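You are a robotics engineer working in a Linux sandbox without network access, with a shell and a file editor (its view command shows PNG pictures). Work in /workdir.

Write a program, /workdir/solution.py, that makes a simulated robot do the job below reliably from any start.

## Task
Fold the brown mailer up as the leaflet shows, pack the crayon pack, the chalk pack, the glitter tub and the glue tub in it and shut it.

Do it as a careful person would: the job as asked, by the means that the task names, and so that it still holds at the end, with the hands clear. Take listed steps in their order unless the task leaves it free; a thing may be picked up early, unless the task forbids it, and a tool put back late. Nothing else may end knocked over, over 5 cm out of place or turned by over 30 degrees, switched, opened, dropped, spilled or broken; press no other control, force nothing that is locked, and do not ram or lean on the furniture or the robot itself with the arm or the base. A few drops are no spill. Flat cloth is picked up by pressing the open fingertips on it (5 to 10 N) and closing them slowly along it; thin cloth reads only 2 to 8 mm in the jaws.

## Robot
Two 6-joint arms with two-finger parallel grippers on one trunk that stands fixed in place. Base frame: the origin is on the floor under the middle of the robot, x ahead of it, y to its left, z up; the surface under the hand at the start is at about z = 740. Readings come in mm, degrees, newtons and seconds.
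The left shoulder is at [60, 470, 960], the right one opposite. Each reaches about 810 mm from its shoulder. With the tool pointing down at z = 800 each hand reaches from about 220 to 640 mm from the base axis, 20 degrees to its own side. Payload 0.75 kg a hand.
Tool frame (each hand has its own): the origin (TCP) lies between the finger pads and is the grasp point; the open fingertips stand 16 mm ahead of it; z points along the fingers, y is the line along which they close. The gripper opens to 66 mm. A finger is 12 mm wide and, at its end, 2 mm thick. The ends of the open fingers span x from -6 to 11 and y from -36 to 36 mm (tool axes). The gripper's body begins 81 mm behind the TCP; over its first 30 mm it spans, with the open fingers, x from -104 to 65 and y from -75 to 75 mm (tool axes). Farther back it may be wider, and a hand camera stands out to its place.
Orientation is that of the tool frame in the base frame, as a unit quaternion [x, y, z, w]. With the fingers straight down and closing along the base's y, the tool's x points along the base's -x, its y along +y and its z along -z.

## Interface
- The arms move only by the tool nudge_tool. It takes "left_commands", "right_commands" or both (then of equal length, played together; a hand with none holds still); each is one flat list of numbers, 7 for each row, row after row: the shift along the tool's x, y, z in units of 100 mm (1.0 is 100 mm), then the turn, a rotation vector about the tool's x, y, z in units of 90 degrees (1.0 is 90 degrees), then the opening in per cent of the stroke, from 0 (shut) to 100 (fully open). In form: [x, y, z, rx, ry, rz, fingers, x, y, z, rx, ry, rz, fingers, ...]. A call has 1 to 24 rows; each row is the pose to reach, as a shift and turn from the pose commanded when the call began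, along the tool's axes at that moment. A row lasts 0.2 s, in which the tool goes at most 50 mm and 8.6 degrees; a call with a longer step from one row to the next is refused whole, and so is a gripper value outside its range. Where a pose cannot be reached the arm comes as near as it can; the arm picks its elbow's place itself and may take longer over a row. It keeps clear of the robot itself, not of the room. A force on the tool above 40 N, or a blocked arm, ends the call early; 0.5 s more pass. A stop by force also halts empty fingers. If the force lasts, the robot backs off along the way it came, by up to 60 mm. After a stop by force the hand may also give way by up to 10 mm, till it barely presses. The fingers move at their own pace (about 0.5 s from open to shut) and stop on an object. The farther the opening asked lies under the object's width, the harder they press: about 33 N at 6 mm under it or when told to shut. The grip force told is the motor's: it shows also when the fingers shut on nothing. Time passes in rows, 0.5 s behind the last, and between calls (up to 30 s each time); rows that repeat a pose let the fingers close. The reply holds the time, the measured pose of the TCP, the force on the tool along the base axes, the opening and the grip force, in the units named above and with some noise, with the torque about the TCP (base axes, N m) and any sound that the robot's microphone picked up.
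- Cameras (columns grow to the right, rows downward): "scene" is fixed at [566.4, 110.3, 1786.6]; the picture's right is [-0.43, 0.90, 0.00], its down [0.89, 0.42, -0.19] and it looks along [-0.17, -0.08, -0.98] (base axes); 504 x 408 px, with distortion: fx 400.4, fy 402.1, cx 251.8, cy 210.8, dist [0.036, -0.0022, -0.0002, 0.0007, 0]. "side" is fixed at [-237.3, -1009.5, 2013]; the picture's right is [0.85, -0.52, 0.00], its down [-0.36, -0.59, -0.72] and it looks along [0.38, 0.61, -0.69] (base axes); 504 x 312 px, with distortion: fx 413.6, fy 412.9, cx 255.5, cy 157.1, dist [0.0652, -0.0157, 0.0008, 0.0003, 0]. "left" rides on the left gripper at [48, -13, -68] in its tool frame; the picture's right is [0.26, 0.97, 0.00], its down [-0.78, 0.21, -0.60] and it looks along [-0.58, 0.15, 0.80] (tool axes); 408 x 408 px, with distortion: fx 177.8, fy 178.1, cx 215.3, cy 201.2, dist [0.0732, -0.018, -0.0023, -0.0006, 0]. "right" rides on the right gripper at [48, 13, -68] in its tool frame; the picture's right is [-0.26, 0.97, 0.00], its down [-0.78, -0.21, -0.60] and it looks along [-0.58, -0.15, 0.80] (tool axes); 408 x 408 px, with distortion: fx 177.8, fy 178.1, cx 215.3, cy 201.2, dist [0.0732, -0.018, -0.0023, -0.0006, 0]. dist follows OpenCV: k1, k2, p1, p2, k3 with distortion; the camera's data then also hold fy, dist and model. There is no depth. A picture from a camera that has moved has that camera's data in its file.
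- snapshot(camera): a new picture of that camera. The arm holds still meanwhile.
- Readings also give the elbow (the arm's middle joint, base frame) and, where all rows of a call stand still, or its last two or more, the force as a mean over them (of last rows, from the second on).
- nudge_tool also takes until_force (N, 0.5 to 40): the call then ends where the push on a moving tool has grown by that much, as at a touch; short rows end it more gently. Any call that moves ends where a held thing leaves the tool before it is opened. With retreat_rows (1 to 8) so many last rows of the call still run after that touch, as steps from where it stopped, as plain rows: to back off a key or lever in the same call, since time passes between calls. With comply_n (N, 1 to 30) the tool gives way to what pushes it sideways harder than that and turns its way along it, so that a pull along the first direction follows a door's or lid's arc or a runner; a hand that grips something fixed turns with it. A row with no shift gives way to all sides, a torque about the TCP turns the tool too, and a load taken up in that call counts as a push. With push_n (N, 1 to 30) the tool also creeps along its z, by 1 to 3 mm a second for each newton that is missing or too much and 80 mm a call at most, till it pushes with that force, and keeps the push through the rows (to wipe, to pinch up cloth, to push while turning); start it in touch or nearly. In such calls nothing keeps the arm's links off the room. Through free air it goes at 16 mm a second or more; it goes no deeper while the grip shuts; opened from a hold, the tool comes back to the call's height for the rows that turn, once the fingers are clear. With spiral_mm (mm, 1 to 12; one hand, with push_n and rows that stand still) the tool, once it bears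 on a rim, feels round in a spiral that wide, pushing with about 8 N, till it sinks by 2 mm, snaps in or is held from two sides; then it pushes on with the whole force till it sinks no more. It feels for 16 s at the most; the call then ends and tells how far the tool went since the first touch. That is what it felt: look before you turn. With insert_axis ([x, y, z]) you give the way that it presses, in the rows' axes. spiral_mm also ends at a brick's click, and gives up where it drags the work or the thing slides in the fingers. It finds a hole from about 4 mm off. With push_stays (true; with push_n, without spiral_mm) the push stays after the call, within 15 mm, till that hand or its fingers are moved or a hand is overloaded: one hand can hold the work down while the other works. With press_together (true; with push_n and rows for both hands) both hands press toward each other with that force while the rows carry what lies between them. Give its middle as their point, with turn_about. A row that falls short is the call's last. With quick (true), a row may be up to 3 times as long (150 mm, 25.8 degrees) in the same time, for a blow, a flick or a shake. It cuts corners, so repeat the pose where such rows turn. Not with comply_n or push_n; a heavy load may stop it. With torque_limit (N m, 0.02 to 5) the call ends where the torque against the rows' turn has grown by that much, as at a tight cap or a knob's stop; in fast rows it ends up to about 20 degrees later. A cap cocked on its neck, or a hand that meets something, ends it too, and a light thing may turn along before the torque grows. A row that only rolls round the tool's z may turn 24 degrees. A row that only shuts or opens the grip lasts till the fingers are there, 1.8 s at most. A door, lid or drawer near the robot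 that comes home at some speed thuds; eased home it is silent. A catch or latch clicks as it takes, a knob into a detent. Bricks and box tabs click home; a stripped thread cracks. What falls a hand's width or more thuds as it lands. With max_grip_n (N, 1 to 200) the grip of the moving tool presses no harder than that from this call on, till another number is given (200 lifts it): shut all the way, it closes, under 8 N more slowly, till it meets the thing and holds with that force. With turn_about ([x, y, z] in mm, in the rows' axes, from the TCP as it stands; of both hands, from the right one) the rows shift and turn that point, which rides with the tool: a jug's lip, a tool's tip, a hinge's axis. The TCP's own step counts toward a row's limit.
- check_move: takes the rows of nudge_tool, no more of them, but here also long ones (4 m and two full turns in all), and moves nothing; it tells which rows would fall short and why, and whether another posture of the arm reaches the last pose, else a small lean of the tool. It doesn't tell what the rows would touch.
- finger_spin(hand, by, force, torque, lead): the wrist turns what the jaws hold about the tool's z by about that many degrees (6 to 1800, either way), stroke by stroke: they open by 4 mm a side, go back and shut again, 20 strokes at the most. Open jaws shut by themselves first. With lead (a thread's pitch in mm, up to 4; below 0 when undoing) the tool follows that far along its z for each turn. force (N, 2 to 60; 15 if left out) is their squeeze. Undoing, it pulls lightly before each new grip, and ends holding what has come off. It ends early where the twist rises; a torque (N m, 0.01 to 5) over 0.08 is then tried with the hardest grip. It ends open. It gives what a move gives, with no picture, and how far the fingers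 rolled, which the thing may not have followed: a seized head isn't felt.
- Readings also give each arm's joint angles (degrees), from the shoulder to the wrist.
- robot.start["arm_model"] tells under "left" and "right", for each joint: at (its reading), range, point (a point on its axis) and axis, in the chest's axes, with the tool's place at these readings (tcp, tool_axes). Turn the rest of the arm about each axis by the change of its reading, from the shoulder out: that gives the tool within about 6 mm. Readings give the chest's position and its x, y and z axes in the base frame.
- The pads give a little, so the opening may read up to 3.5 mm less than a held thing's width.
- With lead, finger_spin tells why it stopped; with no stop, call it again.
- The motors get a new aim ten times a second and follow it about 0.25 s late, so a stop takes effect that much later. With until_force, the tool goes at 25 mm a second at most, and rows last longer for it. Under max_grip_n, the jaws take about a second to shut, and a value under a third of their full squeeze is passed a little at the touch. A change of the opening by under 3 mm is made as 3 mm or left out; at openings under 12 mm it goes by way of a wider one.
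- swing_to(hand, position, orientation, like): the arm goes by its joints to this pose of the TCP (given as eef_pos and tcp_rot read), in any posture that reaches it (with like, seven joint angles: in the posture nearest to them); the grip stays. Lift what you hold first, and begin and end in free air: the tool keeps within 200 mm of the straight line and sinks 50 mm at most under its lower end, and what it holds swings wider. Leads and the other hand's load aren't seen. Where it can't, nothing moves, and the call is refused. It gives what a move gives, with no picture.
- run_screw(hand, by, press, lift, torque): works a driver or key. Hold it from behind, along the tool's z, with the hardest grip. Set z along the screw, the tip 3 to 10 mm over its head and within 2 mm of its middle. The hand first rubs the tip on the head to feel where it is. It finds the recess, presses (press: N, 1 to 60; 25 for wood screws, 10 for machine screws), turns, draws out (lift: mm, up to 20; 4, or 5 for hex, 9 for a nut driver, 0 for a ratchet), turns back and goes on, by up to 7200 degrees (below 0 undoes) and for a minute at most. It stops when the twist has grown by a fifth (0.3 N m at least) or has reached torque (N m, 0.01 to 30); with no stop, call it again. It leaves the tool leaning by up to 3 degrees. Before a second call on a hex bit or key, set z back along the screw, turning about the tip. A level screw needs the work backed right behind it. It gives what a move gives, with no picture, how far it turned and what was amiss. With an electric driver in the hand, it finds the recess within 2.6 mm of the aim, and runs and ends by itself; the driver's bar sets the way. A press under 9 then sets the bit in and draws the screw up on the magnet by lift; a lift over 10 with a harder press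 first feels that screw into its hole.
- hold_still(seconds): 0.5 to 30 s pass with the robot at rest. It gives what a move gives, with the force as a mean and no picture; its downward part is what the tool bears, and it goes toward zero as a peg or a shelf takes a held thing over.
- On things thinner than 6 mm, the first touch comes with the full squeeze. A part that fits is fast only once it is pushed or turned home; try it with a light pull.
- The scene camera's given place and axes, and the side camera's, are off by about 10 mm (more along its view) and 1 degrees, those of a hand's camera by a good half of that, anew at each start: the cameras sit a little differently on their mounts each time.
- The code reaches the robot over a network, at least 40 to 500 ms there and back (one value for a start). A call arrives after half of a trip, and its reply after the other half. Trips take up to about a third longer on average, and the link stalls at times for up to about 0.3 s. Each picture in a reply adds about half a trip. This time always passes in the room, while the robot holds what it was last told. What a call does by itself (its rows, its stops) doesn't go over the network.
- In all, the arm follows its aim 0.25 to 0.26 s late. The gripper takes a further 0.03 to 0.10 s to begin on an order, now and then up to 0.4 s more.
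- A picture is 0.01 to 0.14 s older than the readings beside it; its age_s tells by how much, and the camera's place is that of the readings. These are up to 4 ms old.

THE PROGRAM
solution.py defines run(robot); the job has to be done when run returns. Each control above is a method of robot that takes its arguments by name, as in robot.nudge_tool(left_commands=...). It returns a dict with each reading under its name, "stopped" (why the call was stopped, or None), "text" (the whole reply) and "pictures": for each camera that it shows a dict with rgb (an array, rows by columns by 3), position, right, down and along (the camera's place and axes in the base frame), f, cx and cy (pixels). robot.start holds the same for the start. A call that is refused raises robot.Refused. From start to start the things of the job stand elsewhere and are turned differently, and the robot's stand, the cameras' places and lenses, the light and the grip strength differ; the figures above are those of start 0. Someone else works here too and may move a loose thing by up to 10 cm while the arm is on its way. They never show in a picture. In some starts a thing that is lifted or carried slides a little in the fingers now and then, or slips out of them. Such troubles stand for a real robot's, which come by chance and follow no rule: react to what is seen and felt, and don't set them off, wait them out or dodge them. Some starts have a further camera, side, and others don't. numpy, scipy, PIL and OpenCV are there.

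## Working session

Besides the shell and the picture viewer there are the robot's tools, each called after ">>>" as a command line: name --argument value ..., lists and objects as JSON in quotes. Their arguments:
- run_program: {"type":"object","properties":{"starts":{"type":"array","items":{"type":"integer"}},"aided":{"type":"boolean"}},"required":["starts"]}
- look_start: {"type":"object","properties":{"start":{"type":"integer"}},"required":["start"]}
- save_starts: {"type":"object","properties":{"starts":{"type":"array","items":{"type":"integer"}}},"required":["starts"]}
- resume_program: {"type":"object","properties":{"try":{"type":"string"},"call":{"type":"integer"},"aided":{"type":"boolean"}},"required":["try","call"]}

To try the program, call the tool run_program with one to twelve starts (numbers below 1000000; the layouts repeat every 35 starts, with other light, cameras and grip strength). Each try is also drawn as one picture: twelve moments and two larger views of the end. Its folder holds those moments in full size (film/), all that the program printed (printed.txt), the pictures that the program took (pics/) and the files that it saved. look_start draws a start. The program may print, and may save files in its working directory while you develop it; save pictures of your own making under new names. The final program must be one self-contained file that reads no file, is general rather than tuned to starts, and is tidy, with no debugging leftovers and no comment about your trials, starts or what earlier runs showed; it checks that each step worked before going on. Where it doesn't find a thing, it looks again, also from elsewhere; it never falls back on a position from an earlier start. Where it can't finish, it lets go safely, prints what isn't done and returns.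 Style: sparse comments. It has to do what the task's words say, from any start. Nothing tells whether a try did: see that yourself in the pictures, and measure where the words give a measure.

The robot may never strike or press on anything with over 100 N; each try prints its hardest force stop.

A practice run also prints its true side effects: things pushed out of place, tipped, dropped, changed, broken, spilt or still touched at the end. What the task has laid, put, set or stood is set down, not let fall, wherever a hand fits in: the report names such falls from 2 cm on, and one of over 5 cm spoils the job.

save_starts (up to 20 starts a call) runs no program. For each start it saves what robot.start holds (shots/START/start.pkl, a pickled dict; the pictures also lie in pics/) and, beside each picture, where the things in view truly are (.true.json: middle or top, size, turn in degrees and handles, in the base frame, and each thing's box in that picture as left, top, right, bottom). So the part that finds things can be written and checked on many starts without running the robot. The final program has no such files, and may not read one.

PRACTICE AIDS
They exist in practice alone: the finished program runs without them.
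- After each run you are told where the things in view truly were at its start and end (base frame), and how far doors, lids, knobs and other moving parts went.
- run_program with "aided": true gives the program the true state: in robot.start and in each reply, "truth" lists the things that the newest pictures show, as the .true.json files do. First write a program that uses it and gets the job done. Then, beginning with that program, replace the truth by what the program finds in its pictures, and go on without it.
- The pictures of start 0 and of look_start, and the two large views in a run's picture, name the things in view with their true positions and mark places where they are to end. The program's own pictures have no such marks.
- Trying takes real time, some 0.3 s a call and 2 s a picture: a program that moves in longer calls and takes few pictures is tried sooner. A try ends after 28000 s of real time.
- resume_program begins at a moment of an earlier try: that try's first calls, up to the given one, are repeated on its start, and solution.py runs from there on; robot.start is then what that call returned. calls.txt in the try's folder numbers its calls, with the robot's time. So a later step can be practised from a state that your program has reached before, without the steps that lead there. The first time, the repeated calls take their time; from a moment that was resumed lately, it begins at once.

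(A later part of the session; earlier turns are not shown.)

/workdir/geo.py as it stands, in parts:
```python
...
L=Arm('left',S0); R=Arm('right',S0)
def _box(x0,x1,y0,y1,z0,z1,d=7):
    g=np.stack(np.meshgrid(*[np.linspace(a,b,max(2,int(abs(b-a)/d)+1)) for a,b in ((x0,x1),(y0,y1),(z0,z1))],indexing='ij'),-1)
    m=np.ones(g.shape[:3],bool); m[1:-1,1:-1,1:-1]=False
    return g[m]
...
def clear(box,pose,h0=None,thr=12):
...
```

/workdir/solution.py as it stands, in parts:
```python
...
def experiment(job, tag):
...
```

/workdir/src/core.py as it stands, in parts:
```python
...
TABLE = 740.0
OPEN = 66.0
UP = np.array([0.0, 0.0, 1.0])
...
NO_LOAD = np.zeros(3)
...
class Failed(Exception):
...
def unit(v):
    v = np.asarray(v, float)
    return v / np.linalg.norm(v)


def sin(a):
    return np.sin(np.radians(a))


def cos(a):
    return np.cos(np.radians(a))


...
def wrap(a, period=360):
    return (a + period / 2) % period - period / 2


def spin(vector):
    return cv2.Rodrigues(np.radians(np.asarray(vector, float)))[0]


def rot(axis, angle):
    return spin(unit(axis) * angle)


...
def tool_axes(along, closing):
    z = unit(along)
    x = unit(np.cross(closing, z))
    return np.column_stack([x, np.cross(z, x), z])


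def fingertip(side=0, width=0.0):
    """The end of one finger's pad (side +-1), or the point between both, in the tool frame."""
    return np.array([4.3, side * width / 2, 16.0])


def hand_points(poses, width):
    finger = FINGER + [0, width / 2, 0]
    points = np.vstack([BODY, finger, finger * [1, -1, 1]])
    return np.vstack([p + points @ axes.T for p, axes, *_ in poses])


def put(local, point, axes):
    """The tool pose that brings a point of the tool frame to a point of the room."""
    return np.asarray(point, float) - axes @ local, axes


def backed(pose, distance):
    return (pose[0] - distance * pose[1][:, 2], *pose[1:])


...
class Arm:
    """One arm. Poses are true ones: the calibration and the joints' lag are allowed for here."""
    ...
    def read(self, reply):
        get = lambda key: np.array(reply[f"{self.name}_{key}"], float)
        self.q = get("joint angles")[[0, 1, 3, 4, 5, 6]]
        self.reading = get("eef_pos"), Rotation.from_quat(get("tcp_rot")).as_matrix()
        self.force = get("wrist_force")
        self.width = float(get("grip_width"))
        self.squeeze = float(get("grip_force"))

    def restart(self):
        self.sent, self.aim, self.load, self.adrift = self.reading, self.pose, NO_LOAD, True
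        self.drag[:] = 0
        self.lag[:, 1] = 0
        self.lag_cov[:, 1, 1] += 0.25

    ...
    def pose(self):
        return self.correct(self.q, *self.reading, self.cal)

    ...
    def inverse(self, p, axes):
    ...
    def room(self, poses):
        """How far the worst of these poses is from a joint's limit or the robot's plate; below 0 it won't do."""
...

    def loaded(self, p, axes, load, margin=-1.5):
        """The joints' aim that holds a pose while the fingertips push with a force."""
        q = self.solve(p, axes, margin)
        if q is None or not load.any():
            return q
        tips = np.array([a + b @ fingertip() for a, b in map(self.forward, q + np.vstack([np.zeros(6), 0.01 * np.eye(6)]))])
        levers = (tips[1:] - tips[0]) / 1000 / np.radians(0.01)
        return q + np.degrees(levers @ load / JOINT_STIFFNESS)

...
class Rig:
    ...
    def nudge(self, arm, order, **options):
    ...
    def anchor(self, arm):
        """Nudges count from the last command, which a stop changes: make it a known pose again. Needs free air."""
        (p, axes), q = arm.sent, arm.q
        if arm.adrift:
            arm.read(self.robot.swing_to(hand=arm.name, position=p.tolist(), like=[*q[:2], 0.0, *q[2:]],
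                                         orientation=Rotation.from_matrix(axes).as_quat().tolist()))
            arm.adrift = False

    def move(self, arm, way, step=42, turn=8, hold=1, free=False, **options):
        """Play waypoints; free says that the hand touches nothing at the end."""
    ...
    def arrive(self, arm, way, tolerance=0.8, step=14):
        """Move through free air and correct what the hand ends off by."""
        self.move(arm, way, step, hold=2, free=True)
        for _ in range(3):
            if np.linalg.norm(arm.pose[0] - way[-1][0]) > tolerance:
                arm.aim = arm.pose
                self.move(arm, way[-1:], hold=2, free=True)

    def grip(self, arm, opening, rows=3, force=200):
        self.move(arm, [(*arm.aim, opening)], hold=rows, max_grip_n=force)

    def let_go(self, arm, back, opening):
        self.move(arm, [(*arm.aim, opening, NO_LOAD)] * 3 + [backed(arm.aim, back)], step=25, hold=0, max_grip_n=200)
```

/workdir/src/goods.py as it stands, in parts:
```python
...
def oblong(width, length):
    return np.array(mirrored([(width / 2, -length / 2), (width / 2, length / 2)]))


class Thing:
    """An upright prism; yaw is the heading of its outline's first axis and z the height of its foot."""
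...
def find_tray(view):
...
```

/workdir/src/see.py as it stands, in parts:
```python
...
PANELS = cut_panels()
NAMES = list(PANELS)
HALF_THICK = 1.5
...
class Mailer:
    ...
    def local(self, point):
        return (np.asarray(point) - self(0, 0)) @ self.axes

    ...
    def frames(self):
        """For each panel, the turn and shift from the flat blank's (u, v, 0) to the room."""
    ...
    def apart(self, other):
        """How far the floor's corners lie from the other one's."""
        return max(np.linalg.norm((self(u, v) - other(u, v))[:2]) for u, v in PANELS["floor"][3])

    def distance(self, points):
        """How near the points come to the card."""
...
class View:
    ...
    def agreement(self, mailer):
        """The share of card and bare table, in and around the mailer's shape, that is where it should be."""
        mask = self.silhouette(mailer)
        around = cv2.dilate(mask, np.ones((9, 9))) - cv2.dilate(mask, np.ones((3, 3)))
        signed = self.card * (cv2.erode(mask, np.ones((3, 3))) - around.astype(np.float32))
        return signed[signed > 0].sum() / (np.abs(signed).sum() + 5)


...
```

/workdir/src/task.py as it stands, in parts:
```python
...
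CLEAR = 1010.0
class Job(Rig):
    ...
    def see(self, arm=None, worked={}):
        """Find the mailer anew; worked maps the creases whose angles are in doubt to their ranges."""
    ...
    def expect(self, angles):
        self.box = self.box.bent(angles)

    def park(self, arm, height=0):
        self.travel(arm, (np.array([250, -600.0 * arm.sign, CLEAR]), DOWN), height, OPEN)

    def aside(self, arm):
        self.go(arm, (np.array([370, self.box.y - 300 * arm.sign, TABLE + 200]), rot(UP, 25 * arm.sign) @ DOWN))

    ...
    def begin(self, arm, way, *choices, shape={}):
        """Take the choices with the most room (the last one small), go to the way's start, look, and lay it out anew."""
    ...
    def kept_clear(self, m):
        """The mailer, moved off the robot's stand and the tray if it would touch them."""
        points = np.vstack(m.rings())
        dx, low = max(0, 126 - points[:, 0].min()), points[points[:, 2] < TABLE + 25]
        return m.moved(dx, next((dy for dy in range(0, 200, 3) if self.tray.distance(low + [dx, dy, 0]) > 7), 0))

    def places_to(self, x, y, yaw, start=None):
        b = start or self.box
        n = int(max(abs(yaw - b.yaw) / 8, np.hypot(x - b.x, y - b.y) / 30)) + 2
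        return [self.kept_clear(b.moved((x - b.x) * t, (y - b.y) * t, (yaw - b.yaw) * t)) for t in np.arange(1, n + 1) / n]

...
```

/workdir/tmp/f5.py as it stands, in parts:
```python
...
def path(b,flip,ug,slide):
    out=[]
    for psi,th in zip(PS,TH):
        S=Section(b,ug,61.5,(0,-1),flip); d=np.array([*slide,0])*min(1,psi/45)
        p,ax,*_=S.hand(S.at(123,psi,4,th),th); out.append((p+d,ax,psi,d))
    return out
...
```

```bash
cd /workdir; cat > src/prim.py <<'E'


# ---------------------------------------------------------------- moving and holding the mailer

ASKEW, LID_FAR, RIGHT_OUT, LEFT_OUT = (295, 299, -17), (328, 240, -88), (385, 215, 85), (390, 200, -88)
FLIPS = 1, -1


class Section:
    """The upright plane across a crease. Angles rise from the table outside the crease and go on over it."""

    def __init__(self, box, u, v, out, flip=-1, lean=0):
        self.origin, self.out, self.flip, self.lean = box(u, v, HALF_THICK), box.axes @ [*out, 0], flip, lean

    def way(self, angle):
        return self.out * cos(angle) + UP * sin(angle)

    def at(self, *links):
        return self.origin + sum(length * self.way(angle) for length, angle in zip(links[::2], links[1::2]))

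    def push(self, down, inward=0):
        return -down * UP - inward * self.out

    def hand(self, point, angle, width=0, finger=0, load=NO_LOAD):
        """The hand pointing back along an angle, with its inner (+1) or outer (-1) fingertip at a point."""
        axes = tool_axes(-self.way(angle), self.way(angle + 90) * self.flip) @ spin([0, self.lean, 0])
        point = point + 4 * sin(abs(self.lean)) * self.way(angle)
        return (*put(fingertip(finger * self.flip, width), point, axes), width, load)


def need(condition, problem):
    if not condition:
        raise Failed(problem)


def camera_down(along, closing):
    axes = tool_axes(along, closing)
    return axes if axes[2, 0] < 0 else axes @ spin([0, 0, 180])


def pinch_card(job, arm):
    job.grip(arm, 0)
    need(arm.width > 1, "the fingers missed the card")


def carry(job, station):
    """Slide the flat blank with two fingertips set in its slots."""
    arm = job.left

    def way(m, side, lean):
        def at(m, w, load=NO_LOAD):
            axes = camera_down(-UP * cos(lean) - m.u * sin(lean), m.v)
            return (*put(np.array([8.0, 0, 16.5]), m(95 * side, 0, w), axes), None, load)
        places = job.places_to(*station[:2], m.yaw, m)
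        places += job.places_to(*station, places[-1])
        return ([(*at(m, 60)[:2], OPEN), at(m, 8)], [at(m, 0.5, -4 * UP)], [at(each, 0, -6 * UP) for each in places])

    for _ in range(4):
        above, down, along = job.begin(arm, way, (1, -1), (20, -20))
        job.arrive(arm, above[1:])
        job.move(arm, down, step=3)
        job.grip(arm, 20, rows=2, force=12)
        engaged = arm.width > 35
        if engaged:
            job.move(arm, along, step=20, turn=6, hold=2)
            job.box = job.kept_clear(Mailer(*station, job.box.angles))
        job.grip(arm, 46, rows=2)
        job.move(arm, [(arm.aim[0] + 60 * UP, arm.aim[1], None, NO_LOAD)])
        if engaged:
            return
    raise Failed("the fingertips did not enter the slots")


def haul(job, station, lift):
    """Move the mailer by what the left hand holds of it."""
    arm, places = job.left, job.places_to(*station)
    p, axes = job.box.local(arm.aim[0]), job.box.axes.T @ arm.aim[1]
    way = [(m(*p) + lift * UP, m.axes @ axes, None, NO_LOAD) for m in [job.box] + places]
    job.move(arm, way + [(places[-1](*p), way[-1][1])], step=25, turn=7, hold=2)
    job.box = places[-1]


def take_front(job, u, angle, places=(), *choices):
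    """Take the front wall by its faces and stand it at an angle."""
    def way(m, flip, lean):
        s, *onward = (Section(each, u, -61.5, (0, -1), flip, lean) for each in [m, *places])
        return ([s.hand(s.at(r, m.angles["front"]), 85, 50) for r in (95, 38)],
                [each.hand(each.at(36, angle), angle + 1) for each in [s, *onward]])

    into, held = job.begin(job.left, way, *choices)
    job.move(job.left, into, step=22, free=True)
    job.move(job.left, held[:1], step=4, hold=3, max_grip_n=200)
    need(job.left.width > 1, "the fingers missed the front wall")


def bring(job, station):
    """Make sure that the mailer stands at a station."""
    for _ in range(4):
        if job.box.apart(job.kept_clear(Mailer(*station, job.box.angles))) < 22:
            return
        release(job)
        if job.box.angles["front"] < 55:
            carry(job, station)
        else:
            take_front(job, 0, 88, job.places_to(*station), FLIPS, (0, 15, -15, 30, -30))
            haul(job, station, 2)
            job.let_go(job.left, 60, 44)
        job.see(job.left)
    raise Failed("the mailer could not be moved into reach")


def release(job):
    if job.held:
        p, axes = job.right.aim
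        job.held = None
        job.move(job.right, [(p, axes, None, NO_LOAD), (p + 15 * UP, axes), backed((p + 15 * UP, axes), 110)], step=30, hold=0)
        job.aside(job.right)


def bear_on(job, way, force, *choices):
    """The right hand comes in by a way and presses down at its end."""
    into, down = job.begin(job.right, way, *choices)
    job.held = "touch"
    job.arrive(job.right, into[1:], 1.5)
    job.move(job.right, down + [(*down[-1][:2], None, -force * UP)], step=3)


def pin(job, side):
    """Hold a flat side flap down."""
    def way(m, lean):
        axes = camera_down(-UP * cos(lean) - side * m.u * sin(lean), m.v)
        at = lambda w: (*put(np.array([9.3, 0, 16]), m(side * 150, -6, w), axes), 60)
        return [backed(at(30), 25), at(9)], [at(2)]

    if job.held != "pin":
        release(job)
        bear_on(job, way, 14, (42, 46))
        job.held = "pin"


def prop(job):
    """Hold the left flap down with one finger while the other stands the back wall up by its flat ear."""
    def at(m, wall, w):
        along = -UP * cos(43) + m.u * sin(43)
        axes = rot(along, 16) @ camera_down(along, m.v)
        rear, depth = np.sign(axes[:, 1] @ m.v), np.arange(75)
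        p = put(np.array([9.3, -rear * OPEN / 2, 16]), m(-137, 0, w), axes)[0]
        u, v, h = m.local(p + np.column_stack([-0.7 - 0.365 * depth, rear * (OPEN / 2 + 0.1 * depth), 16 - depth]) @ axes.T).T
        return p - m.v * (v - 63 - h / np.tan(np.radians(wall)))[(h < 60) & (abs(u) < 155)].min(), axes, OPEN

    def way(m):
        behind = at(m, m.angles["back"] - 9, 9)
        return [backed(behind, 80), behind, at(m, 91, 8)], [at(m, 91, 2)]

    if job.held != "prop":
        take_front(job, 20, 92, (), (-1,), (0,))
        job.move(job.left, [(*job.left.aim, 0, -8 * UP)], hold=0)
        if job.held:
            job.let_go(job.right, 80, job.right.opening)
        bear_on(job, way, 18)
        job.held = "prop"
        job.let_go(job.left, 60, 44)
        job.expect({"back": 87})


def saddle(job):
    """Lay the open fingers across the front right corner: one on the front wall's edge, one on the side wall."""
    def way(m, slope, swivel):
        c, s = cos(45 + swivel), sin(45 + swivel)
        axes = camera_down((m.v * s - m.u * c) * cos(slope) - UP * sin(slope), m.u * s + m.v * c)
        at = lambda w: (*put(np.array([12.3, 0, 1]), m(101 - 34 * s, -61.5 + 34 * c, w), axes), OPEN)
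        return [at(105), at(70)], [at(64)]

    if job.held != "saddle":
        release(job)
        job.aside(job.left)
        bear_on(job, way, 16, (21, 27), (0, -10, 10))
        job.held = "saddle"


# ---------------------------------------------------------------- flaps that lie on the table

def flap_section(m, name, offset=0):
    _, (u, v), out, outline = PANELS[name]
    s = Section(m, u + offset * abs(out[1]), v + offset * abs(out[0]), out, 1 if name == "front" else -1)
    return s, np.max((np.array(outline) - (u, v)) @ out)


def prise(job, name, grip, tilt, offset=0):
    """Press one fingertip down beyond a flap's crease, pinch its edge with the other and tilt the hand."""
    arm = job.left
    notch, gap = (11, 5) if name == "front" else (0, 2.5)
    inside = OPEN - gap + notch - flap_section(job.box, name)[1]

    def hand(m, d, w, tilt, width, down=0, inward=0):
        s = flap_section(m, name, offset)[0]
        return s.hand(s.at(-d, 0, w, 90), 88.1 + tilt, width, 1, s.push(down, inward))

    for attempt in range(4):
        if job.box.angles[name] >= 10:
            return
        job.begin(arm, lambda m: [[hand(m, inside, 70, 0, OPEN)]])
        m, force = job.box, min(31, 16 + grip + 2 * attempt)
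        s = flap_section(m, name, offset)[0]
        job.arrive(arm, [hand(m, inside, 7, 0, OPEN)])
        job.move(arm, [hand(m, inside, 1.5, 0, OPEN), hand(m, inside, 1.5, 0, OPEN, 14, 2)], step=3, hold=2)
        down, narrow = 14 + force - arm.force[2], OPEN - gap - 10 - tilt / 8
        job.move(arm, [hand(m, inside, 1.5, 0, OPEN, down, 0.09 * force)], hold=0)
        job.grip(arm, narrow, rows=6, force=grip + attempt)
        width, pivot = arm.width, (s.origin - arm.tip(s.flip)) @ s.out
        way = [hand(m, pivot, 1.5, t, width, down, 0.2 * force) for t in np.linspace(0, tilt, 8)]
        job.move(arm, [(p, axes, narrow, load) for p, axes, _, load in way], step=20, hold=0)
        width = min(OPEN, arm.width + 7)
        eased = hand(m, pivot, 1.5, tilt - 8, width)
        job.move(arm, [hand(m, pivot, 1.5, tilt - 8, width, down / 2), eased, backed(eased, 25), hand(m, pivot - 10, 75, 10, width)],
                 step=14, turn=7, max_grip_n=200)
        job.expect({name: 14})
        job.see(arm, {name: (0, 28)})
    need(job.box.angles[name] >= 10, "a flap could not be prised up")


def take_flap(job, name, offset=0):
    """Slide a finger under a raised flap and take it by its faces, at 40 degrees. Returns how far from the crease."""
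    arm, angle = job.left, job.box.angles[name]
    length = flap_section(job.box, name)[1]
    depth = min(length * sin(angle) - 3.5, 17)
    r = length - 1.4 * depth - 2

    def way(m):
        s = flap_section(m, name, offset)[0]
        low = lambda d, w: s.hand(s.at(length * cos(angle) - d, 0, w, 90), 44, 30, -1)
        if angle > 30:
            at = lambda r: s.hand(s.at(r, angle), max(angle, 44), 36)
            return [at(length + 45), at(length + 12)], [at(r)], [s.hand(s.at(r, 40), 44)]
        return ([backed(low(-14, 12), 35), low(-14, 12)], [low(-6, 0.5), low(depth, 0.5)],
                [s.hand(s.at(r, angle + 8), 44, 12), s.hand(s.at(r, 40), 44)])

    near, under, close = job.begin(arm, way)
    job.arrive(arm, near[1:])
    job.move(arm, under, step=6)
    job.move(arm, close, step=3, hold=3, max_grip_n=200)
    need(arm.width > 1, "the fingers missed a flap")
    return r


def swing(s, r, start, end, force):
    """Turn a held flap round its crease, pressing down so that the mailer stays on the table."""
    angles = np.linspace(start, end, int(abs(end - start) / 7) + 2)
    return [s.hand(s.at(r, a), a + 3, 0, 0, s.push(down, 0.28 * down))
            for a, down in zip(angles, force * np.interp(angles, (40, 65, 90), (0.2, 0.35, 1)))]


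def fold_front(job):
    arm = job.left
    bring(job, ASKEW)
    prise(job, "front", 10, 40)
    bring(job, ASKEW)
    r = take_flap(job, "front", 45)
    s = flap_section(job.box, "front", 45)[0]
    job.move(arm, swing(s, r, 42, 78, 7) + swing(s, r, 75, 42, 0), hold=0)
    job.move(arm, [s.hand(s.at(d, 40), 44, width) for d, width in ((r, 18), (r, 18), (25, 18), (25, 0))], step=6, hold=3)
    again = swing(s, 25, 140, 140, 7) + swing(s, 25, 133, 100, 3) + swing(s, 25, 107, 140, 7)
    job.move(arm, swing(s, 25, 42, 140, 7) + 5 * again + again[-1:] * 3 + swing(s, 25, 133, 84, 0), hold=0)
    job.let_go(arm, 80, 36)
    job.expect({"front": 80})
    job.see(arm, {"front": (10, 90)})
    need(job.box.angles["front"] > 70, "the front wall sprang back")


def lift_tuck(job):
    arm = job.left
    bring(job, ASKEW)
    prise(job, "tuck", 14, 46)
    r = take_flap(job, "tuck")
    job.move(arm, swing(flap_section(job.box, "tuck")[0], r, 42, 80, 3))
    job.expect({"tuck": 80})
    haul(job, LID_FAR, 5)
    s = flap_section(job.box, "tuck")[0]
    job.move(arm, swing(s, r, 84, 125, 5) + swing(s, r, 118, 80, 0), hold=0)
    job.let_go(arm, 60, 40)
    job.expect({"tuck": 68})
    job.see(arm, {"tuck": (10, 90)})
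    need(job.box.angles["tuck"] > 50, "the tuck flap sprang back")


def fold_back(job):
    """Raise the back wall by the tuck flap, with the lid as a lever, and work its crease."""
    def way(m):
        s, back = Section(m, 0, 61.5, (0, 1)), m.angles["back"]
        hand = lambda a, h, force=0: s.hand(s.at(183, a, 36, h, -1.5 * bool(force), 90), h + 3, 0, 0, s.push(force))
        lid = back + m.angles["lid"]
        tuck = max(84, lid + m.angles["tuck"])
        into = [s.hand(s.at(63.1, back, 119.7, lid, r, tuck), tuck + 3, 56) for r in (80, 36)]
        up = [hand(a, np.interp(a, (0, 60, 98), (80, 84, 96))) for a in range(int(lid) + 7, 92, 7)] + [hand(98, 96, 8)]
        over = [hand(a, np.interp(a, (98, 152), (96, 138)), np.interp(a, (98, 120, 150), (8, 5, 3))) for a in range(104, 153, 6)]
        over += (over[-1:] + over[-2:1:-1] + over[3:]) * 4 + over[-1:] * 3
        return into, up, over + [hand(a, np.interp(a, (80, 152), (90, 138))) for a in range(144, 79, -8)]

    arm = job.left
    bring(job, LID_FAR)
    prise(job, ("inner", -1), 11, 42)
    bring(job, LID_FAR)
    pin(job, 1)
    into, up, over = job.begin(arm, way)
    job.move(arm, into, step=22, hold=2, free=True)
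    pinch_card(job, arm)
    job.move(arm, up, step=25, hold=0)
    release(job)
    job.move(arm, over, step=28, hold=0)
    job.expect({"back": 74, "lid": 7, "tuck": 10})
    job.let_go(arm, 45, 30)
    job.see(None, {"back": (0, 90), "lid": (-20, 30), "tuck": (-10, 70)})
    need(job.box.angles["back"] > 60, "the back wall sprang back")


# ---------------------------------------------------------------- flaps that stand free

def crease(m, name):
    """A flap's crease: a point on it, the flap's way out at an angle, and the way along the crease."""
    parent, (u, v), (du, dv), _ = PANELS[name]
    axes = m.frames()[0][NAMES.index(parent)]
    return m.point(parent, u, v), lambda a: axes @ [du * cos(a), dv * cos(a), sin(a)], axes @ [abs(dv), abs(du), 0]


def push_ear(job, name):
    """Reach behind an ear on the right side with shut fingers and push it round its crease."""
    def way(m, flip, swivel):
        s = Section(m, 103.3, 0, (cos(swivel), sin(swivel)), flip)
        origin, out, axis = crease(m, name)
        origin = origin + axis * (86.5 if name[0] == "back ear" else -86.5)
        hand = lambda a, off=6.5, force=0: s.hand(origin + 38 * out(a) - off * out(a + 90), np.interp(a, (0, 60), (38, 42)),
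                                                  0, 0, force * out(a + 90))
        now = max(0, m.angles[name] - 10)
        fold = [hand(a, force=1.5) for a in np.linspace(now, 140, 12)]
        return ([backed(hand(now, 26), 50), hand(now, 26)],
                fold + fold[-1:] * 3 + [hand(a) for a in np.linspace(125, 72, 4)] + [backed(hand(72), 60)])

    into, fold = job.begin(job.left, way, FLIPS, (0, 10, -10, 20, -20, 30, -30))
    job.move(job.left, into[1:] + fold, step=16, hold=0)
    job.expect({name: 70})


def swivel(job, name, along, tilts, r, most):
    """Take a flap by its faces, turn it round its crease and bring it back to where it will rest."""
    rest = 0.6 * (most - 15)

    def way(m, tilt, flip):
        origin, out, axis = crease(m, name)

        def hand(a, width=0):
            axes = tool_axes(-out(a) * cos(tilt) - axis * sin(tilt), out(a + 90) * flip)
            return (*put(fingertip(), origin + along * axis + r * out(a), axes), width)
        now = m.angles[name]
        return ([backed(hand(now, 56), 60), hand(now, 56)],
                [hand(a) for a in np.linspace(now, most, 12)] + [hand(most)] * 2 + [hand(a) for a in np.linspace(most, rest + 6, 6)])

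    into, fold = job.begin(job.left, way, tilts, FLIPS, shape={name: 90})
    job.move(job.left, into[1:], step=20, free=True)
    pinch_card(job, job.left)
    job.move(job.left, fold, step=30, hold=0)
    job.expect({name: rest})
    job.let_go(job.left, 60, 30)


def squeeze(job, name, along, tilts, r, lead=0):
    """Push a flap round its crease with one open finger, then squeeze it against the panel that it hangs on."""
    def way(m, tilt, flip, turn):
        origin, out, axis = crease(m, name)
        now, wide = m.angles[name], min(OPEN, r + 23)
        axes = tool_axes(-out(turn) * cos(tilt) - axis * sin(tilt), out(turn + 90) * flip)

        def hand(a, width, off=2, ahead=0):
            point = origin + along * axis + r * out(a) - off * out(a + 90) + ahead * out(90)
            return (*put(fingertip(flip, width), point, axes), width)
        snug = lambda a: r * sin(a) - 2 * cos(a) + 1.5
        fold = [hand(a, wide, np.interp(a - now, (0, 30), (12, 2)), lead * np.interp(a, (now + 8, now + 22, 110, 120), (0, 1, 1, 0.5)))
                for a in np.linspace(now, 120, 9)]
        close = [hand(a, snug(a) + np.interp(a, (120, 150), (20, 0))) for a in np.linspace(130, 168, 5)]
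        leave = [hand(a, min(wide, snug(a) + 2 + (168 - a) / 3)) for a in np.linspace(153, 75, 5)]
        return ([backed(hand(now, wide, 30), 45), hand(now, wide, 30)] + fold,
                close + [(*close[-1][:2], 0)], leave + [backed(leave[-1], 60)])

    arm = job.left
    fold, close, leave = job.begin(arm, way, tilts, FLIPS, (0, 10, -10), shape={name: 90})
    job.move(arm, fold[1:], step=12, hold=0, max_grip_n=10)
    job.move(arm, close, step=16, hold=5)
    width = arm.width
    job.move(arm, leave, step=16, hold=0, max_grip_n=200)
    need(4 < width < 12, "a flap slipped out of the squeeze")
    job.expect({name: 95})


def fold_wing(job, side, most, tilts):
    name = "wing", side
    if job.box.angles[name] < 45:
        swivel(job, name, 170, tilts, 32, most)
    squeeze(job, name, 178, (0, 15, 30), 30, 6)


def lean_lid(job):
    """Push the lid back till it stays out of the way."""
    def way(m, flip, lean):
        s, now = Section(m, -35, 61.5, (0, 1), flip, lean), m.angles["lid"]
        hand = lambda a, off=4: s.hand(s.at(63, 90, 70, 90 + a, off, 180 + a), np.interp(a, (-72, 10), (100, 150)))
        return [hand(now, 25)], [hand(a) for a in (*np.linspace(now, -72, 9), -72, -72, *np.linspace(-72, -20, 5))]

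    job.move(job.left, job.begin(job.left, way, FLIPS, (0, 20, -20))[1], step=20, hold=0)
    job.expect({"lid": -28})


# ---------------------------------------------------------------- the rolled side walls

def raise_side(job, side, offset):
    """From a hold on the inner wall: on to the narrow strip beyond it, round the strip's crease and up with the outer wall."""
    arm = job.left
    prise(job, ("inner", side), 11, 42, -10)
    r = take_flap(job, ("inner", side), offset)
    s = Section(job.box, side * 103.3, offset, (side, 0))
    deep = lambda d: s.hand(s.at(66.4, 22, d, 44), 47, 13)
    turn = lambda a, b: s.hand(s.at(63, a, 3.4, a + b), a + b + 8)
    job.arrive(arm, [s.hand(s.at(69.8, a, r, 44), 47) for a in (0, 8, 15, 22)] + [deep(r + 3), deep(r + 3), deep(0)], step=8)
    job.grip(arm, 0, rows=4)
    job.move(arm, [turn(a, b) for a, b in zip(np.linspace(22, 14, 10), np.linspace(20, 88, 10))]
             + [turn(a, np.interp(a, (14, 85), (88, 45))) for a in np.linspace(14, 85, 11)]
             + [turn(a, 42) for a in np.linspace(77, 45, 5)], step=14, hold=0)
    job.expect({("outer", side): 46, ("top", side): 41, ("inner", side): 13})
    job.let_go(arm, 75, 30)


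def roll_way(m, side, clamp):
    """The fingers across the side wall's corner: one holds the outer wall up, the other turns the inner wall down."""
    s = Section(m, 103.3 * side, -43 if clamp > 3 else -30, (side, 0))
    low = lambda outer: s.at(46, outer, 2, outer - 90)

    def push(outer, tilt, width, force, swung=0):
        p, axes, *rest = s.hand(low(outer), tilt, width, -1, s.push(force / 6, force))
        turn = rot(UP, -25 * side * swung) @ rot(s.way(tilt), 70 * side * swung)
        return (low(outer) + turn @ (p - low(outer)), turn @ axes, *rest)

    def astride(inner):
        deeper = np.interp(inner, (115, 142), (0, 1))
        tip = s.at(63, 90, 6.8, np.interp(inner, (50, 120), (130, 178)), 22 + 33 * deeper, 90 + inner, 1.5, inner)
        across = tip - low(89)
        tilt = np.degrees(np.arctan2(-across @ s.out, across[2])) * (1 - deeper) + 97 * deeper
        width = min(OPEN, (low(90) - tip) @ s.out / sin(tilt))
        load = s.push(np.interp(inner, (115, 145, 160, 168), (1, 5, 4, 0)), np.interp(inner, (110, 140), (clamp, 1)))
        return s.hand(tip + 16 * deeper * side * np.cross(UP, s.out), tilt, width, 1, load)

    rise = [s.hand(s.at(out, 0, w, 90), 42, 0, -1) for out, w in ((120, 45), (78, 9), (50, 9))]
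    rise += [push(a, np.interp(a, (40, 78), (42, 24)), 0, max(0, a - 40) / 24) for a in (30, 42, 54, 66, 78)]
    rise += [push(78, 24, width, 1.6) for width in (20, 40, 64)]
    if clamp > 3:
        # The free finger stands the front wall up; the outer wall, pressed on its edge, then keeps it there.
        turns = np.linspace(0, 1, 9)
        rise += [push(84, 24 + 18 * t, 64, 1.8, t) for t in turns] + [push(86, 42, w, 1.8, 1) for w in (52, 42, 34, 27, 27, 27)]
        rise += [push(89, 42, w, clamp, 1) for w in (26, 26, 26, 45, 64)] + [push(89, 30 + 12 * t, 64, clamp, t) for t in turns[::-1]]
    else:
        rise += [push(88, 30, 64, clamp)]
    down = [astride(b) for b in (*range(60, 111, 10), *range(115, 151, 5), 156, 162, 162, 168, 168, 168, 173, 173, 173, 177.5)]
    return rise, down[:7], down[7:]


def roll_side(job, side, clamp):
    arm = job.left
    for part in job.begin(arm, lambda m: roll_way(m, side, clamp)):
        job.move(arm, part, step=6, hold=2, max_grip_n=200)
    width = arm.width
    job.let_go(arm, 80, 30)
    need(5 < width < 16, "a side wall did not roll")
    job.expect({("outer", side): 90, ("top", side): 80, ("inner", side): 100, ("front ear", side): 90, ("back ear", side): 90,
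                "front": 88, "back": 88})


def lock_side(job, side):
    """Pinch the double wall and rock the hand, which draws the tabs into their slots; then press the wall home."""
    def pinch(m):
        s = Section(m, 99.5 * side, -16, (side, 0))
        at = lambda a, opening, down=0: (*s.hand(s.at(24, 90), a, 9)[:2], opening, s.push(down))
        return ([s.hand(s.at(100, 90), 92, 40), s.hand(s.at(24, 90), 85, 40)],
                [at(85, 14)] * 2 + [at(85, 0)] * 6 + [at(92, 0, 6)] * 3 + [at(98, 0, 6)] * 3 + [at(98, 14)])

    def press(m, flip, lean):
        axes = tool_axes(m.v * sin(lean) - UP * cos(lean), m.v * flip)
        at = lambda w, force=0: (*put(fingertip(), m(97 * side, -30, w), axes), 0, -force * UP)
        return [at(105), at(72)], [at(66)] + [at(66, 18)] * 4 + [at(66)], [at(105)]

    arm, clicks = job.left, job.clicks
    into, rock = job.begin(arm, pinch)
    job.arrive(arm, into[1:], 1.5, step=20)
    for _ in range(3):
        job.move(arm, rock, turn=3, hold=2, max_grip_n=200)
        if job.clicks > clicks:
            break
    job.let_go(arm, 80, 36)
    above, down, away = job.begin(arm, press, FLIPS, (0, 8))
    job.arrive(arm, above[1:])
    job.move(arm, down, step=3, hold=0)
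    job.move(arm, away, hold=0)
    job.expect({("top", side): 90, ("inner", side): 90, "front": 90, "back": 90})


# ---------------------------------------------------------------- the lid

def shut_way(m, flip, lean, width=38):
    """One fingertip behind the lid and one bending the tuck flap in till it has entered; then both on the lid."""
    s = Section(m, -8, 61.5, (0, 1), flip, lean)
    hand = lambda a, r, h, off=1.5, width=width: s.hand(s.at(63.1, 90, r, 90 + a, off, a), h, width, -1)
    now, rest = m.angles["lid"], m.angles["tuck"]

    def astride(a, off=1.5):
        h, tuck = np.interp(a, (-25, 10, 66), (78, 70, 124)), np.interp(a, (now, 10, 52), (rest, rest + 12, 118))
        r = 119.7 - width * sin(90 + a - h) + (1.5 + (width * cos(90 + a - h) - 1.5) * cos(tuck)) / sin(tuck)
        return hand(a, min(r, 112), h, off)
    home = ((72, 88, 110, 38), (74, 90, 90, 38), (76, 92, 72, 38), (80, 92, 76, 14), (85, 92, 82, 14), (90, 92, 89, 14))
    return ([backed(astride(now, 20), 50), backed(astride(now, 16), 12), astride(now, 8)], [astride(a) for a in np.linspace(now, 71, 14)],
            [hand(a, r, h, 1.5, w) for a, r, h, w in home])


def shut(job):
    arm = job.left
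    bring(job, LEFT_OUT)
    release(job)
    into, down, home = job.begin(arm, shut_way, FLIPS, (0, 15, -15, 30, -30))
    job.arrive(arm, into[1:])
    job.move(arm, down + home, step=8)
    job.move(arm, [(*arm.aim, None, -10 * UP)] * 4 + [(*arm.aim, None, NO_LOAD)])
    job.expect({"lid": 90, "tuck": 90})
    job.move(arm, [(arm.aim[0] + 90 * UP, arm.aim[1])], step=15)
    job.see(arm, {"lid": (-30, 90)})
    need(job.box.angles["lid"] > 84, "the lid sprang open")
E
cat > src/main.py <<'E'


# ---------------------------------------------------------------- the whole job

def held_at(station, hold, step, *arguments):
    """A step that needs the mailer at a station, held by the right hand."""
    def whole(job):
        bring(job, station)
        hold(job)
        step(job, *arguments)
    return whole


def pin_left(job):
    pin(job, -1)


def fold_ear(job, name, along, tilts):
    squeeze(job, name, along, tilts, 27)


STEPS = (
    ("finding the mailer", Job.survey),
    ("the front wall", fold_front),
    ("raising the tuck flap", lift_tuck),
    ("the back wall", fold_back),
    ("raising the right inner wall", held_at(RIGHT_OUT, pin_left, prise, ("inner", 1), 11, 42, -10)),
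    ("the right front ear", held_at(RIGHT_OUT, pin_left, push_ear, ("front ear", 1))),
    ("the right back ear", held_at(RIGHT_OUT, pin_left, push_ear, ("back ear", 1))),
    ("the right outer wall", held_at(RIGHT_OUT, pin_left, raise_side, 1, 0)),
    ("rolling the right wall", held_at(RIGHT_OUT, prop, roll_side, 1, 6)),
    ("locking the right wall", held_at(RIGHT_OUT, prop, lock_side, 1)),
    ("the right wing", held_at(RIGHT_OUT, prop, fold_wing, 1, 120, (45,))),
    ("leaning the lid back", held_at(LEFT_OUT, saddle, lean_lid)),
    ("the left front ear", held_at(LEFT_OUT, saddle, squeeze, ("front ear", -1), -105.5, (-32, -40), 27)),
    ("the left back ear", held_at(LEFT_OUT, saddle, squeeze, ("back ear", -1), 106.5, (20, 26, 32), 27)),
    ("the left outer wall", held_at(LEFT_OUT, saddle, raise_side, -1, -22)),
    ("rolling the left wall", held_at(LEFT_OUT, saddle, roll_side, -1, 2)),
    ("locking the left wall", held_at(LEFT_OUT, saddle, lock_side, -1)),
    ("the tuck flap", held_at(LEFT_OUT, saddle, swivel, "tuck", -64, (-70,), 40, 134)),
    ("the left wing", held_at(LEFT_OUT, saddle, fold_wing, -1, 112, (30, 38, 45))),
    ("shutting the lid", shut),
)


def withdraw(job):
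    """Ease both hands off whatever they touch and take them out of the way."""
    job.held = None
    for arm in job.arms:
        for back in (70, 35, 0):
            try:
                arm.restart()
                job.let_go(arm, back, min(OPEN, arm.width + 14))
                job.park(arm, CLEAR)
                job.anchor(arm)
                break
            except Failed:
                continue


def attempt(job, name, step):
    for again in range(4):
        try:
            if again and job.tray:
                job.see()
            step(job)
            return True
        except (Failed, job.robot.Refused) as problem:
            print(f"{name}: {problem}")
            withdraw(job)
    return False


def run(robot):
    job = Job(robot)
    for index, (name, step) in enumerate(STEPS):
        if not attempt(job, name, step):
            print("Not done:", ", ".join(name for name, _ in STEPS[index:]))
            return
    withdraw(job)
E
cat > src/dev.py <<'E'


# ================================================================ DEV
import pickle, glob, os, time, traceback, sys
np.set_printoptions(precision=1, suppress=True, linewidth=170)
SHORT = lambda k: ''.join(w[0] for w in k[13:].split())
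FULL = {}
for _k in NAMES[1:]:
    _side, _n = ('', _k) if isinstance(_k, str) else ('right ' if _k[1] > 0 else 'left ', _k[0])
    FULL[_k] = 'brown mailer ' + _side + {'front': 'front wall', 'back': 'back wall', 'tuck': 'tuck flap', 'outer': 'outer wall', 'top': 'wall top', 'inner': 'inner wall', 'wing': 'lid wing'}.get(_n, _n)


def note(*a):
    with open('log.txt', 'a') as f: print(*a, file=f)


def caller(skip=('see', 'begin', 'move', 'grip', 'arrive', 'go', 'logged_see', 'logged_move', 'caller', 'need', 'let_go', 'bear_on', 'logged_need')):
    f = sys._getframe(1)
    while f.f_code.co_name in skip: f = f.f_back
    return f.f_code.co_name


class Spy:
    def __init__(s, robot):
        s.robot, s.start, s.Refused, s.n, s.last = robot, robot.start, robot.Refused, 0, robot.start
        s.truth = {t['name']: t for t in robot.start.get('truth', [])}
        s.fresh = set(s.truth)

    def __getattr__(s, name):
        def call(**kw):
            r = getattr(s.robot, name)(**kw)
            s.n += 1
            if 'left_eef_pos' in r: s.last = r
            if name == 'snapshot':
                s.truth.update({t['name']: t for t in r.get('truth', [])}); s.fresh |= {t['name'] for t in r.get('truth', [])}
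            else: s.fresh = set()
            if r.get('stopped'): note('  STOP', s.n, r['stopped'][:110])
            for line in r['text'].split('\n'):
                if not line.startswith(('clock', 'left_', 'right_', 'chest', 'left joints', 'right joints', 'taken', 'stopped in', 'stops so far', 'every row')):
                    note('  TXT', s.n, line[:200])
            return r
        return call


def freeze(x):
    if isinstance(x, (Mailer, Thing)): return ('@' + type(x).__name__, dict(vars(x)))
    if isinstance(x, dict): return {k: freeze(v) for k, v in x.items()}
    return x


def thaw(x):
    if isinstance(x, tuple) and len(x) == 2 and isinstance(x[0], str) and x[0][0] == '@':
        o = object.__new__(globals()[x[0][1:]]); vars(o).update(x[1]); return o
    if isinstance(x, tuple) and len(x) and isinstance(x[0], str) and x[0] == 'Mailer': return Mailer(*x[1:])
    if isinstance(x, dict): return {k: thaw(v) for k, v in x.items()}
    return x


def ckpt(job, tag):
    spy = job.robot
    job.nudge(job.left, [(*job.left.sent, job.left.opening)])
    st = dict(job={k: freeze(v) for k, v in vars(job).items() if k not in ('robot', 'left', 'right', 'arms')},
              arms=[dict(vars(a)) for a in job.arms], n=spy.n, tag=tag, truth=spy.truth)
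    pickle.dump(st, open('ck_%09.2f_%d.pkl' % (spy.last['clock'], sum(spy.last['left_eef_pos'])), 'wb'))
    note('CKPT', tag, '| call', spy.n, 't %.0f' % spy.last['clock'], 'real %.0f' % (time.time() - T0))


def restore(robot):
    spy = Spy(robot)
    job = Job(spy)
    if robot.start['clock'] < 1: return job, None
    near = lambda f: abs(float(os.path.basename(f).split('_')[1]) - robot.start['clock'])
    sts = [pickle.load(open(f, 'rb')) for f in sorted(glob.glob('/workdir/runs/*/ck_*.pkl'))[::-1] if near(f) < 3]
    gap = lambda st: sum(np.abs(d['reading'][0] - a.reading[0]).sum() for d, a in zip(st['arms'], job.arms))
    st = min(sts, key=gap)
    note('resumed', st['tag'], 'gap %.1f' % gap(st))
    vars(job).update({k: thaw(v) for k, v in st['job'].items()})
    for a, d in zip(job.arms, st['arms']):
        vars(a).update(d); a.read(robot.start)
        if not a.load.any(): a.adrift = True
    spy.n = st['n']; spy.truth = {**st['truth'], **spy.truth}
    return job, st['tag']


def state(job, worked=()):
    spy, m = job.robot, job.box
    if 'brown mailer' not in spy.fresh: return '(%.0f %.0f %.0f) ' % (m.x, m.y, m.yaw) + ' '.join('%s=%.0f' % (SHORT(FULL[k]), m.angles[k]) for k in worked)
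    t = spy.truth['brown mailer']
    s = '(%.0f %.0f %.0f%s) d %.0f %.0f %.1f z%.1f ' % (*t['centre'][:2], t['yaw'], ' t%d' % t['tilt'] if t['tilt'] else '', m.x - t['centre'][0], m.y - t['centre'][1], wrap(m.yaw - t['yaw']), m.z - TABLE)
    last = vars(spy).setdefault('shown', {})
    for k, f in FULL.items():
        if f in spy.fresh:
            now = spy.truth[f]['now']; err = m.angles[k] - now
            if k in worked or abs(now - last.get(k, (0, 0))[0]) > 2.5 or abs(err - last.get(k, (0, 0))[1]) > 5:
                s += '%s=%.0f%s ' % (SHORT(f), now, '%+.0f' % err if abs(err) > 2.5 else ''); last[k] = now, err
    return s


def truth(job, *cams, tag=''):
    for c in cams or ('scene',): job.view(getattr(job, c, None))
    note(job.robot.n, 'T', tag, state(job))


def show(job, arm, tag='', side=0):
    p, axes = arm.pose
    note(job.robot.n, tag, arm.name[0], 'tip', job.box.local(arm.tip(side)), 'err', (p - arm.aim[0]) @ job.box.axes, 'f', arm.force @ job.box.axes, 'w', arm.width)


LOG, MOVES, T0 = [], [], time.time()
_view, _see, _move = Job.view, Job.see, Rig.move


def logged_view(job, arm=None):
    view = _view(job, arm); spy = job.robot
    LOG.append(dict(n=spy.n, cam=arm.name if arm else 'scene', picture=view.picture, pose=view.pose, box=freeze(job.box), white=view.white,
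                    truth={k: spy.truth[k] for k in spy.fresh}, arms=[(a.pose, a.width) for a in job.arms]))
    job.robot.__dict__.setdefault('views', []).append(view); del job.robot.views[:-2]
    return view


def logged_see(job, arm=None, worked={}):
    try: _see(job, arm, worked)
    finally:
        LOG[-1].update(worked=worked, fit=freeze(job.box), paired=bool(arm))
        note(job.robot.n, caller(), state(job, worked), '|', ' '.join('%.2f' % v.agreement(job.box) for v in job.robot.views[-1 - bool(arm):]))


def logged_move(job, arm, way, *a, **kw):
    try: _move(job, arm, way, *a, **kw)
    finally:
        MOVES.append(dict(n=job.robot.n, who=caller(), arm=arm.name, f=arm.force, aim=arm.aim, pose=arm.pose, load=arm.load, width=arm.width, opening=arm.opening, squeeze=arm.squeeze, box=freeze(job.box)))


Job.view, Job.see, Rig.move = logged_view, logged_see, logged_move


def run(robot):
    job, tag = restore(robot)
    names = [n for n, _ in STEPS]
    try:
        if 'experiment' in globals(): experiment(job, tag)
        for name, step in STEPS[names.index(tag) + 1 if tag in names else 0:]:
            for again in range(TRIES):
                try:
                    if again and job.tray: job.see()
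                    step(job); break
                except (Failed, robot.Refused) as problem:
                    note('FAILED', job.robot.n, name, ':', problem, [f.name for f in traceback.extract_tb(sys.exc_info()[2])][1:])
                    if again + 1 < TRIES: withdraw(job)
                    if job.box: truth(job, 'left', 'scene')
            else:
                print('gave up:', name); break
            ckpt(job, name)
            if name == LAST: break
        else:
            withdraw(job); print('all done')
    except Exception:
        print(traceback.format_exc()[-900:]); note(traceback.format_exc())
    pickle.dump(LOG, open('log.pkl', 'wb')); pickle.dump(MOVES, open('moves.pkl', 'wb'))
E
cat > mk.sh <<'E'
#!/bin/bash
# mk.sh [exp.py] : dev build;  mk.sh final : tidy build
cd /workdir; P="src/core.py src/see.py src/goods.py src/task.py src/prim.py $(ls src/pack.py 2>/dev/null) src/main.py"
if [ "$1" = final ]; then cat $P > solution.py; else cat $P src/dev.py ${1:-exp.py} > solution.py; fi
python3 -c "import ast;ast.parse(open('/workdir/solution.py').read())"
E
cat > exp.py <<'E'
TRIES, LAST = 2, None
E
./mk.sh; wc -l solution.py
```

```text
1742 solution.py
```

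```bash
cd /workdir; cat > dry.py <<'E'
# kinematic dry run: python3 dry.py [layouts]
import sys,pickle,json,glob,time,traceback,os
P="src/core.py src/see.py src/goods.py src/task.py src/prim.py src/pack.py src/main.py".split()
exec(''.join(open(p).read() for p in P if os.path.exists(p)))
np.set_printoptions(precision=0,suppress=True)
def layout(n):
    T={}
    for f in glob.glob(f'shots/{n}/pics/*.true.json'):
        for t in json.load(open(f))['things']: T[t['name']]=t
    return T
class Fake:
    Refused=KeyError
    def __init__(s,n):
        s.start=pickle.load(open('shots/%d/start.pkl'%n,'rb')); s.r={k:v for k,v in s.start.items() if k!='pictures'}; s.rows=0; s.calls=0
        s.arm={k:Arm(k,s.start) for k in ('left','right')}; s.pose={k:a.reading for k,a in s.arm.items()}; s.r.update(stopped=None,text='click'); s.trace=[]
    def nudge_tool(s,**kw):
        s.calls+=1
        for k in ('left','right'):
            if k+'_commands' in kw:
                rows=np.reshape(kw[k+'_commands'],(-1,7)); s.rows+=len(rows)+2.5; p0,a0=s.pose[k]
                assert len(rows)<=24 and rows[:,6].max()<=100.001 and rows[:,6].min()>=0
                for r in rows:
                    p,a=p0+a0@r[:3]*100,a0@spin(r[3:6]*90); s.trace.append((k,p,a,r[6]*.66))
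                s.pose[k]=p,a; q=s.arm[k].inverse(p,a)
                if q is None: q=s.arm[k].inverse(p+5*unit(s.arm[k].shoulder-p),a)
                s.r.update({k+'_eef_pos':p,k+'_tcp_rot':Rotation.from_matrix(a).as_quat(),k+'_joint angles':[*q[:2],0,*q[2:]],k+'_grip_width':max(r[6]*.66,2) if r[6]*.66!=20 else 38,k+'_wrist_force':[0,0,12]})
        return s.r
    def swing_to(s,**kw): return s.r
need=lambda *a:None
Arm.learn_lag=lambda *a:None
LOOKS=[0]
def see(job,arm=None,worked={}): LOOKS[0]+=1+bool(arm)
Job.see=see
_merit=Job.merit; BEST=[]
def merit(job,*a):
    m=_merit(job,*a); BEST.append(m); return m
Job.merit=merit
_begin=Job.begin; LOW=[]
def begin(job,arm,way,*c,**k):
    BEST.clear(); out=_begin(job,arm,way,*c,**k); m=_merit(job,arm,out,k.get('shape',{}))
    if m<THR: LOW.append('%s:%.0f'%(sys._getframe(1).f_code.co_name,m))
    return out
Job.begin=begin
THR=3
def dry(n,verbose=False):
    T=layout(n); robot=Fake(n); job=Job(robot); LOOKS[0]=0; LOW.clear(); job.T=T
    for a in job.arms: a.lag[:]=0; job.park(a,CLEAR)
    m=T['brown mailer']; job.box=Mailer(*m['centre'][:2],m['yaw'])
    t=T.get('goods tray')
    if t: job.tray=Thing(oblong(180,220),13,*t['centre'][:2],t['yaw'])
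    else:
        it=[T[k] for k in T if 'pack' in k or 'tub' in k]; job.tray=find_tray(View(robot.start['pictures']['scene']))
    goods=[Thing(oblong(*t['size'][:2]),t['size'][2],*t['centre'][:2],t['yaw'],744) for k,t in T.items() if 'pack' in k or 'tub' in k]
    out=[]
    if 'setup' in globals(): setup(job)
    for name,step in STEPS[1:]:
        r0=robot.rows; k0=len(robot.trace); t0=time.time()
        try: step(job)
        except Failed as e: out.append('FAIL %s: %s %s'%(name,e,[f.name for f in traceback.extract_tb(sys.exc_info()[2])][1:])); break
        tr=robot.trace[k0:]
        if tr and 'pack' not in name:
            pts=np.vstack([hand_points([(p,a)],w) for k,p,a,w in tr if p[2]<850] or [np.zeros((1,3))])
            g=min(t.distance(pts) for t in goods+[job.tray])
            if g<8: out.append('%s: goods %.0f'%(name,g))
        if verbose: print('%-30s %4.0fs cpu %.1f'%(name,(robot.rows-r0)*.2,time.time()-t0),'box %.0f %.0f %.0f'%(job.box.x,job.box.y,job.box.yaw))
    print(n,'t %.0f calls %d looks %d'%(robot.rows*.2,robot.calls,LOOKS[0]),LOW,out)
    return job
if __name__=='__main__':
    ns=list(map(int,sys.argv[1:])) or range(35)
    for n in ns: dry(n,len(ns)==1)
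E
python3 dry.py 27
```

```text
27 t 45 calls 28 looks 8 [] ["FAIL the front wall: the fingertips did not enter the slots ['fold_front', 'bring', 'carry']"]
```

```bash
cd /workdir; sed -i 's/if r\[6\]\*.66!=20 else 38/if abs(r[6]*.66-20)>.01 else 38/' dry.py; python3 dry.py 27
```

```text
the front wall                   74s cpu 1.2 box 364 299 -17
27 t 119 calls 45 looks 18 [] ["FAIL raising the tuck flap: the left hand cannot reach [588. 245. 855.] ['lift_tuck', 'let_go', 'move', 'within_limits', 'commands']"]
```

```bash
cd /workdir; python3 - <<'E'
s=open('src/core.py').read()
s=s.replace('''    def loaded(self''','''    def behind(self, pose, distance):
        """The pose backed off along the hand, as far as the arm gets."""
        return next((backed(pose, d) for d in range(distance, 0, -5) if self.room([backed(pose, d)]) > 0), pose)

    def loaded(self''')
s=s.replace("[backed(arm.aim, back)], step=25","[arm.behind(arm.aim, back)], step=25")
open('src/core.py','w').write(s)
E
python3 dry.py 27
```

```text
the front wall                   74s cpu 1.1 box 364 299 -17
raising the tuck flap            37s cpu 0.2 box 328 240 -88
the back wall                    64s cpu 0.5 box 328 240 -88
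raising the right inner wall     43s cpu 0.5 box 385 215 85
the right front ear              10s cpu 0.4 box 385 215 85
the right back ear               14s cpu 0.4 box 385 215 85
the right outer wall             26s cpu 0.1 box 385 215 85
rolling the right wall           51s cpu 0.6 box 385 215 85
27 t 328 calls 119 looks 51 ['take_front:-7', 'roll_side:-6'] ["FAIL locking the right wall: the left hand finds no free way ['whole', 'lock_side', 'begin', 'begin', 'go']"]
```

```bash
cd /workdir; cat > tmp/d1.py <<'E'
import sys; sys.argv=['x']
src=open('dry.py').read().replace("if __name__=='__main__':","if 0:"); exec(src)
g=open('geo.py').read(); exec(g[g.index('def _box'):g.index('def mk')])
_b=Job.begin
def b2(job,arm,way,*c,**k):
    who=sys._getframe(1).f_code.co_name
    try: out=_b(job,arm,way,*c,**k)
    except Failed:
        p=way(job.box,*[x[0] for x in c])[0][0]; print(who,'FAIL',arm.room([p]),clear(job.box,p,0),'| from',clear(job.box,(*arm.aim,arm.opening),0)); raise
    if _merit(job,arm,out,k.get('shape',{}))<3:
        for i,p in enumerate(sum(out,[])):
            c=clear(job.box,p[:2],None,8)
            if c or arm.room([p])<3: print(who,i,'room %.0f'%arm.room([p]),c)
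    return out
Job.begin=b2
dry(27)
E
python3 tmp/d1.py
```

```text
take_front 9 room 38 d405/wing+ 0
take_front 10 room 40 d405/lid 3, d405/wing+ 0
take_front 11 room 40 d405/lid 0, d405/tuck 0, d405/wing+ 0
take_front 12 room 39 d405/lid 0, d405/tuck 0, d405/wing+ 0
take_front 13 room 38 d405/lid 0, d405/tuck 0, d405/wing+ 0
take_front 14 room 38 d405/lid 0, d405/tuck 0, d405/wing+ 0
take_front 15 room 36 rail/wing+ 3, body/wing+ 6, d405/lid 0, d405/tuck 2, d405/wing+ 4
take_front 16 room 36 rail/lid 0, rail/wing+ 0, body/lid 0, body/tuck 1, body/wing+ 0, d405/lid 0, d405/tuck 2
take_front 17 room 35 rail/lid 0, rail/wing+ 0, body/lid 0, body/tuck 0, body/wing+ 0, d405/lid 0, d405/tuck 2
take_front 18 room 34 rail/lid 0, rail/wing+ 0, body/lid 0, body/tuck 0, body/wing+ 0, d405/lid 0, d405/tuck 2
take_front 19 room 33 rail/lid 0, rail/wing+ 0, body/lid 0, body/tuck 0, body/wing+ 0, d405/lid 0, d405/tuck 2
take_front 20 room 33 rail/lid 0, rail/wing+ 0, body/lid 0, body/tuck 0, body/wing+ 0, d405/lid 2, d405/tuck 3, cam/lid 4, cam/wing+ 0
take_front 21 room 33 rail/lid 0, rail/wing+ 1, body/lid 0, body/tuck 0, body/wing+ 0, d405/lid 6, d405/tuck 6, cam/lid 0, cam/wing+ 0
take_front 22 room 32 rail/lid 0, body/lid 0, body/tuck 0, body/wing+ 5, cam/lid 0, cam/wing+ 0
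take_front 23 room 32 rail/lid 0, body/lid 0, body/tuck 0, cam/lid 0, cam/wing+ 0
take_front 24 room 32 rail/lid 0, body/lid 0, body/tuck 0, cam/lid 0, cam/wing+ 0
take_front 25 room 33 rail/lid 0, body/lid 0, body/tuck 0, d405/lid 7, d405/tuck 7, cam/lid 0, cam/wing+ 0
roll_side 54 room 38 rail/inner+ 6
roll_side 55 room 38 rail/inner+ 3
roll_side 56 room 38 rail/inner+ 3
roll_side 57 room 38 rail/inner+ 1
roll_side 58 room 38 rail/inner+ 1
roll_side 59 room 38 rail/inner+ 1
roll_side 60 room 38 rail/inner+ 0
roll_side 61 room 38 rail/inner+ 0
roll_side 62 room 38 rail/inner+ 0
roll_side 63 room 38 rail/inner+ 1
lock_side FAIL 49.598243802238 cam/lid 3, cam/tuck 0, cam/wing+ 9 | from cam/tuck 9
27 t 328 calls 119 looks 51 ['b2:-7', 'b2:-6'] ["FAIL locking the right wall: the left hand finds no free way ['whole', 'lock_side', 'b2', 'begin', 'begin', 'go']"]
```

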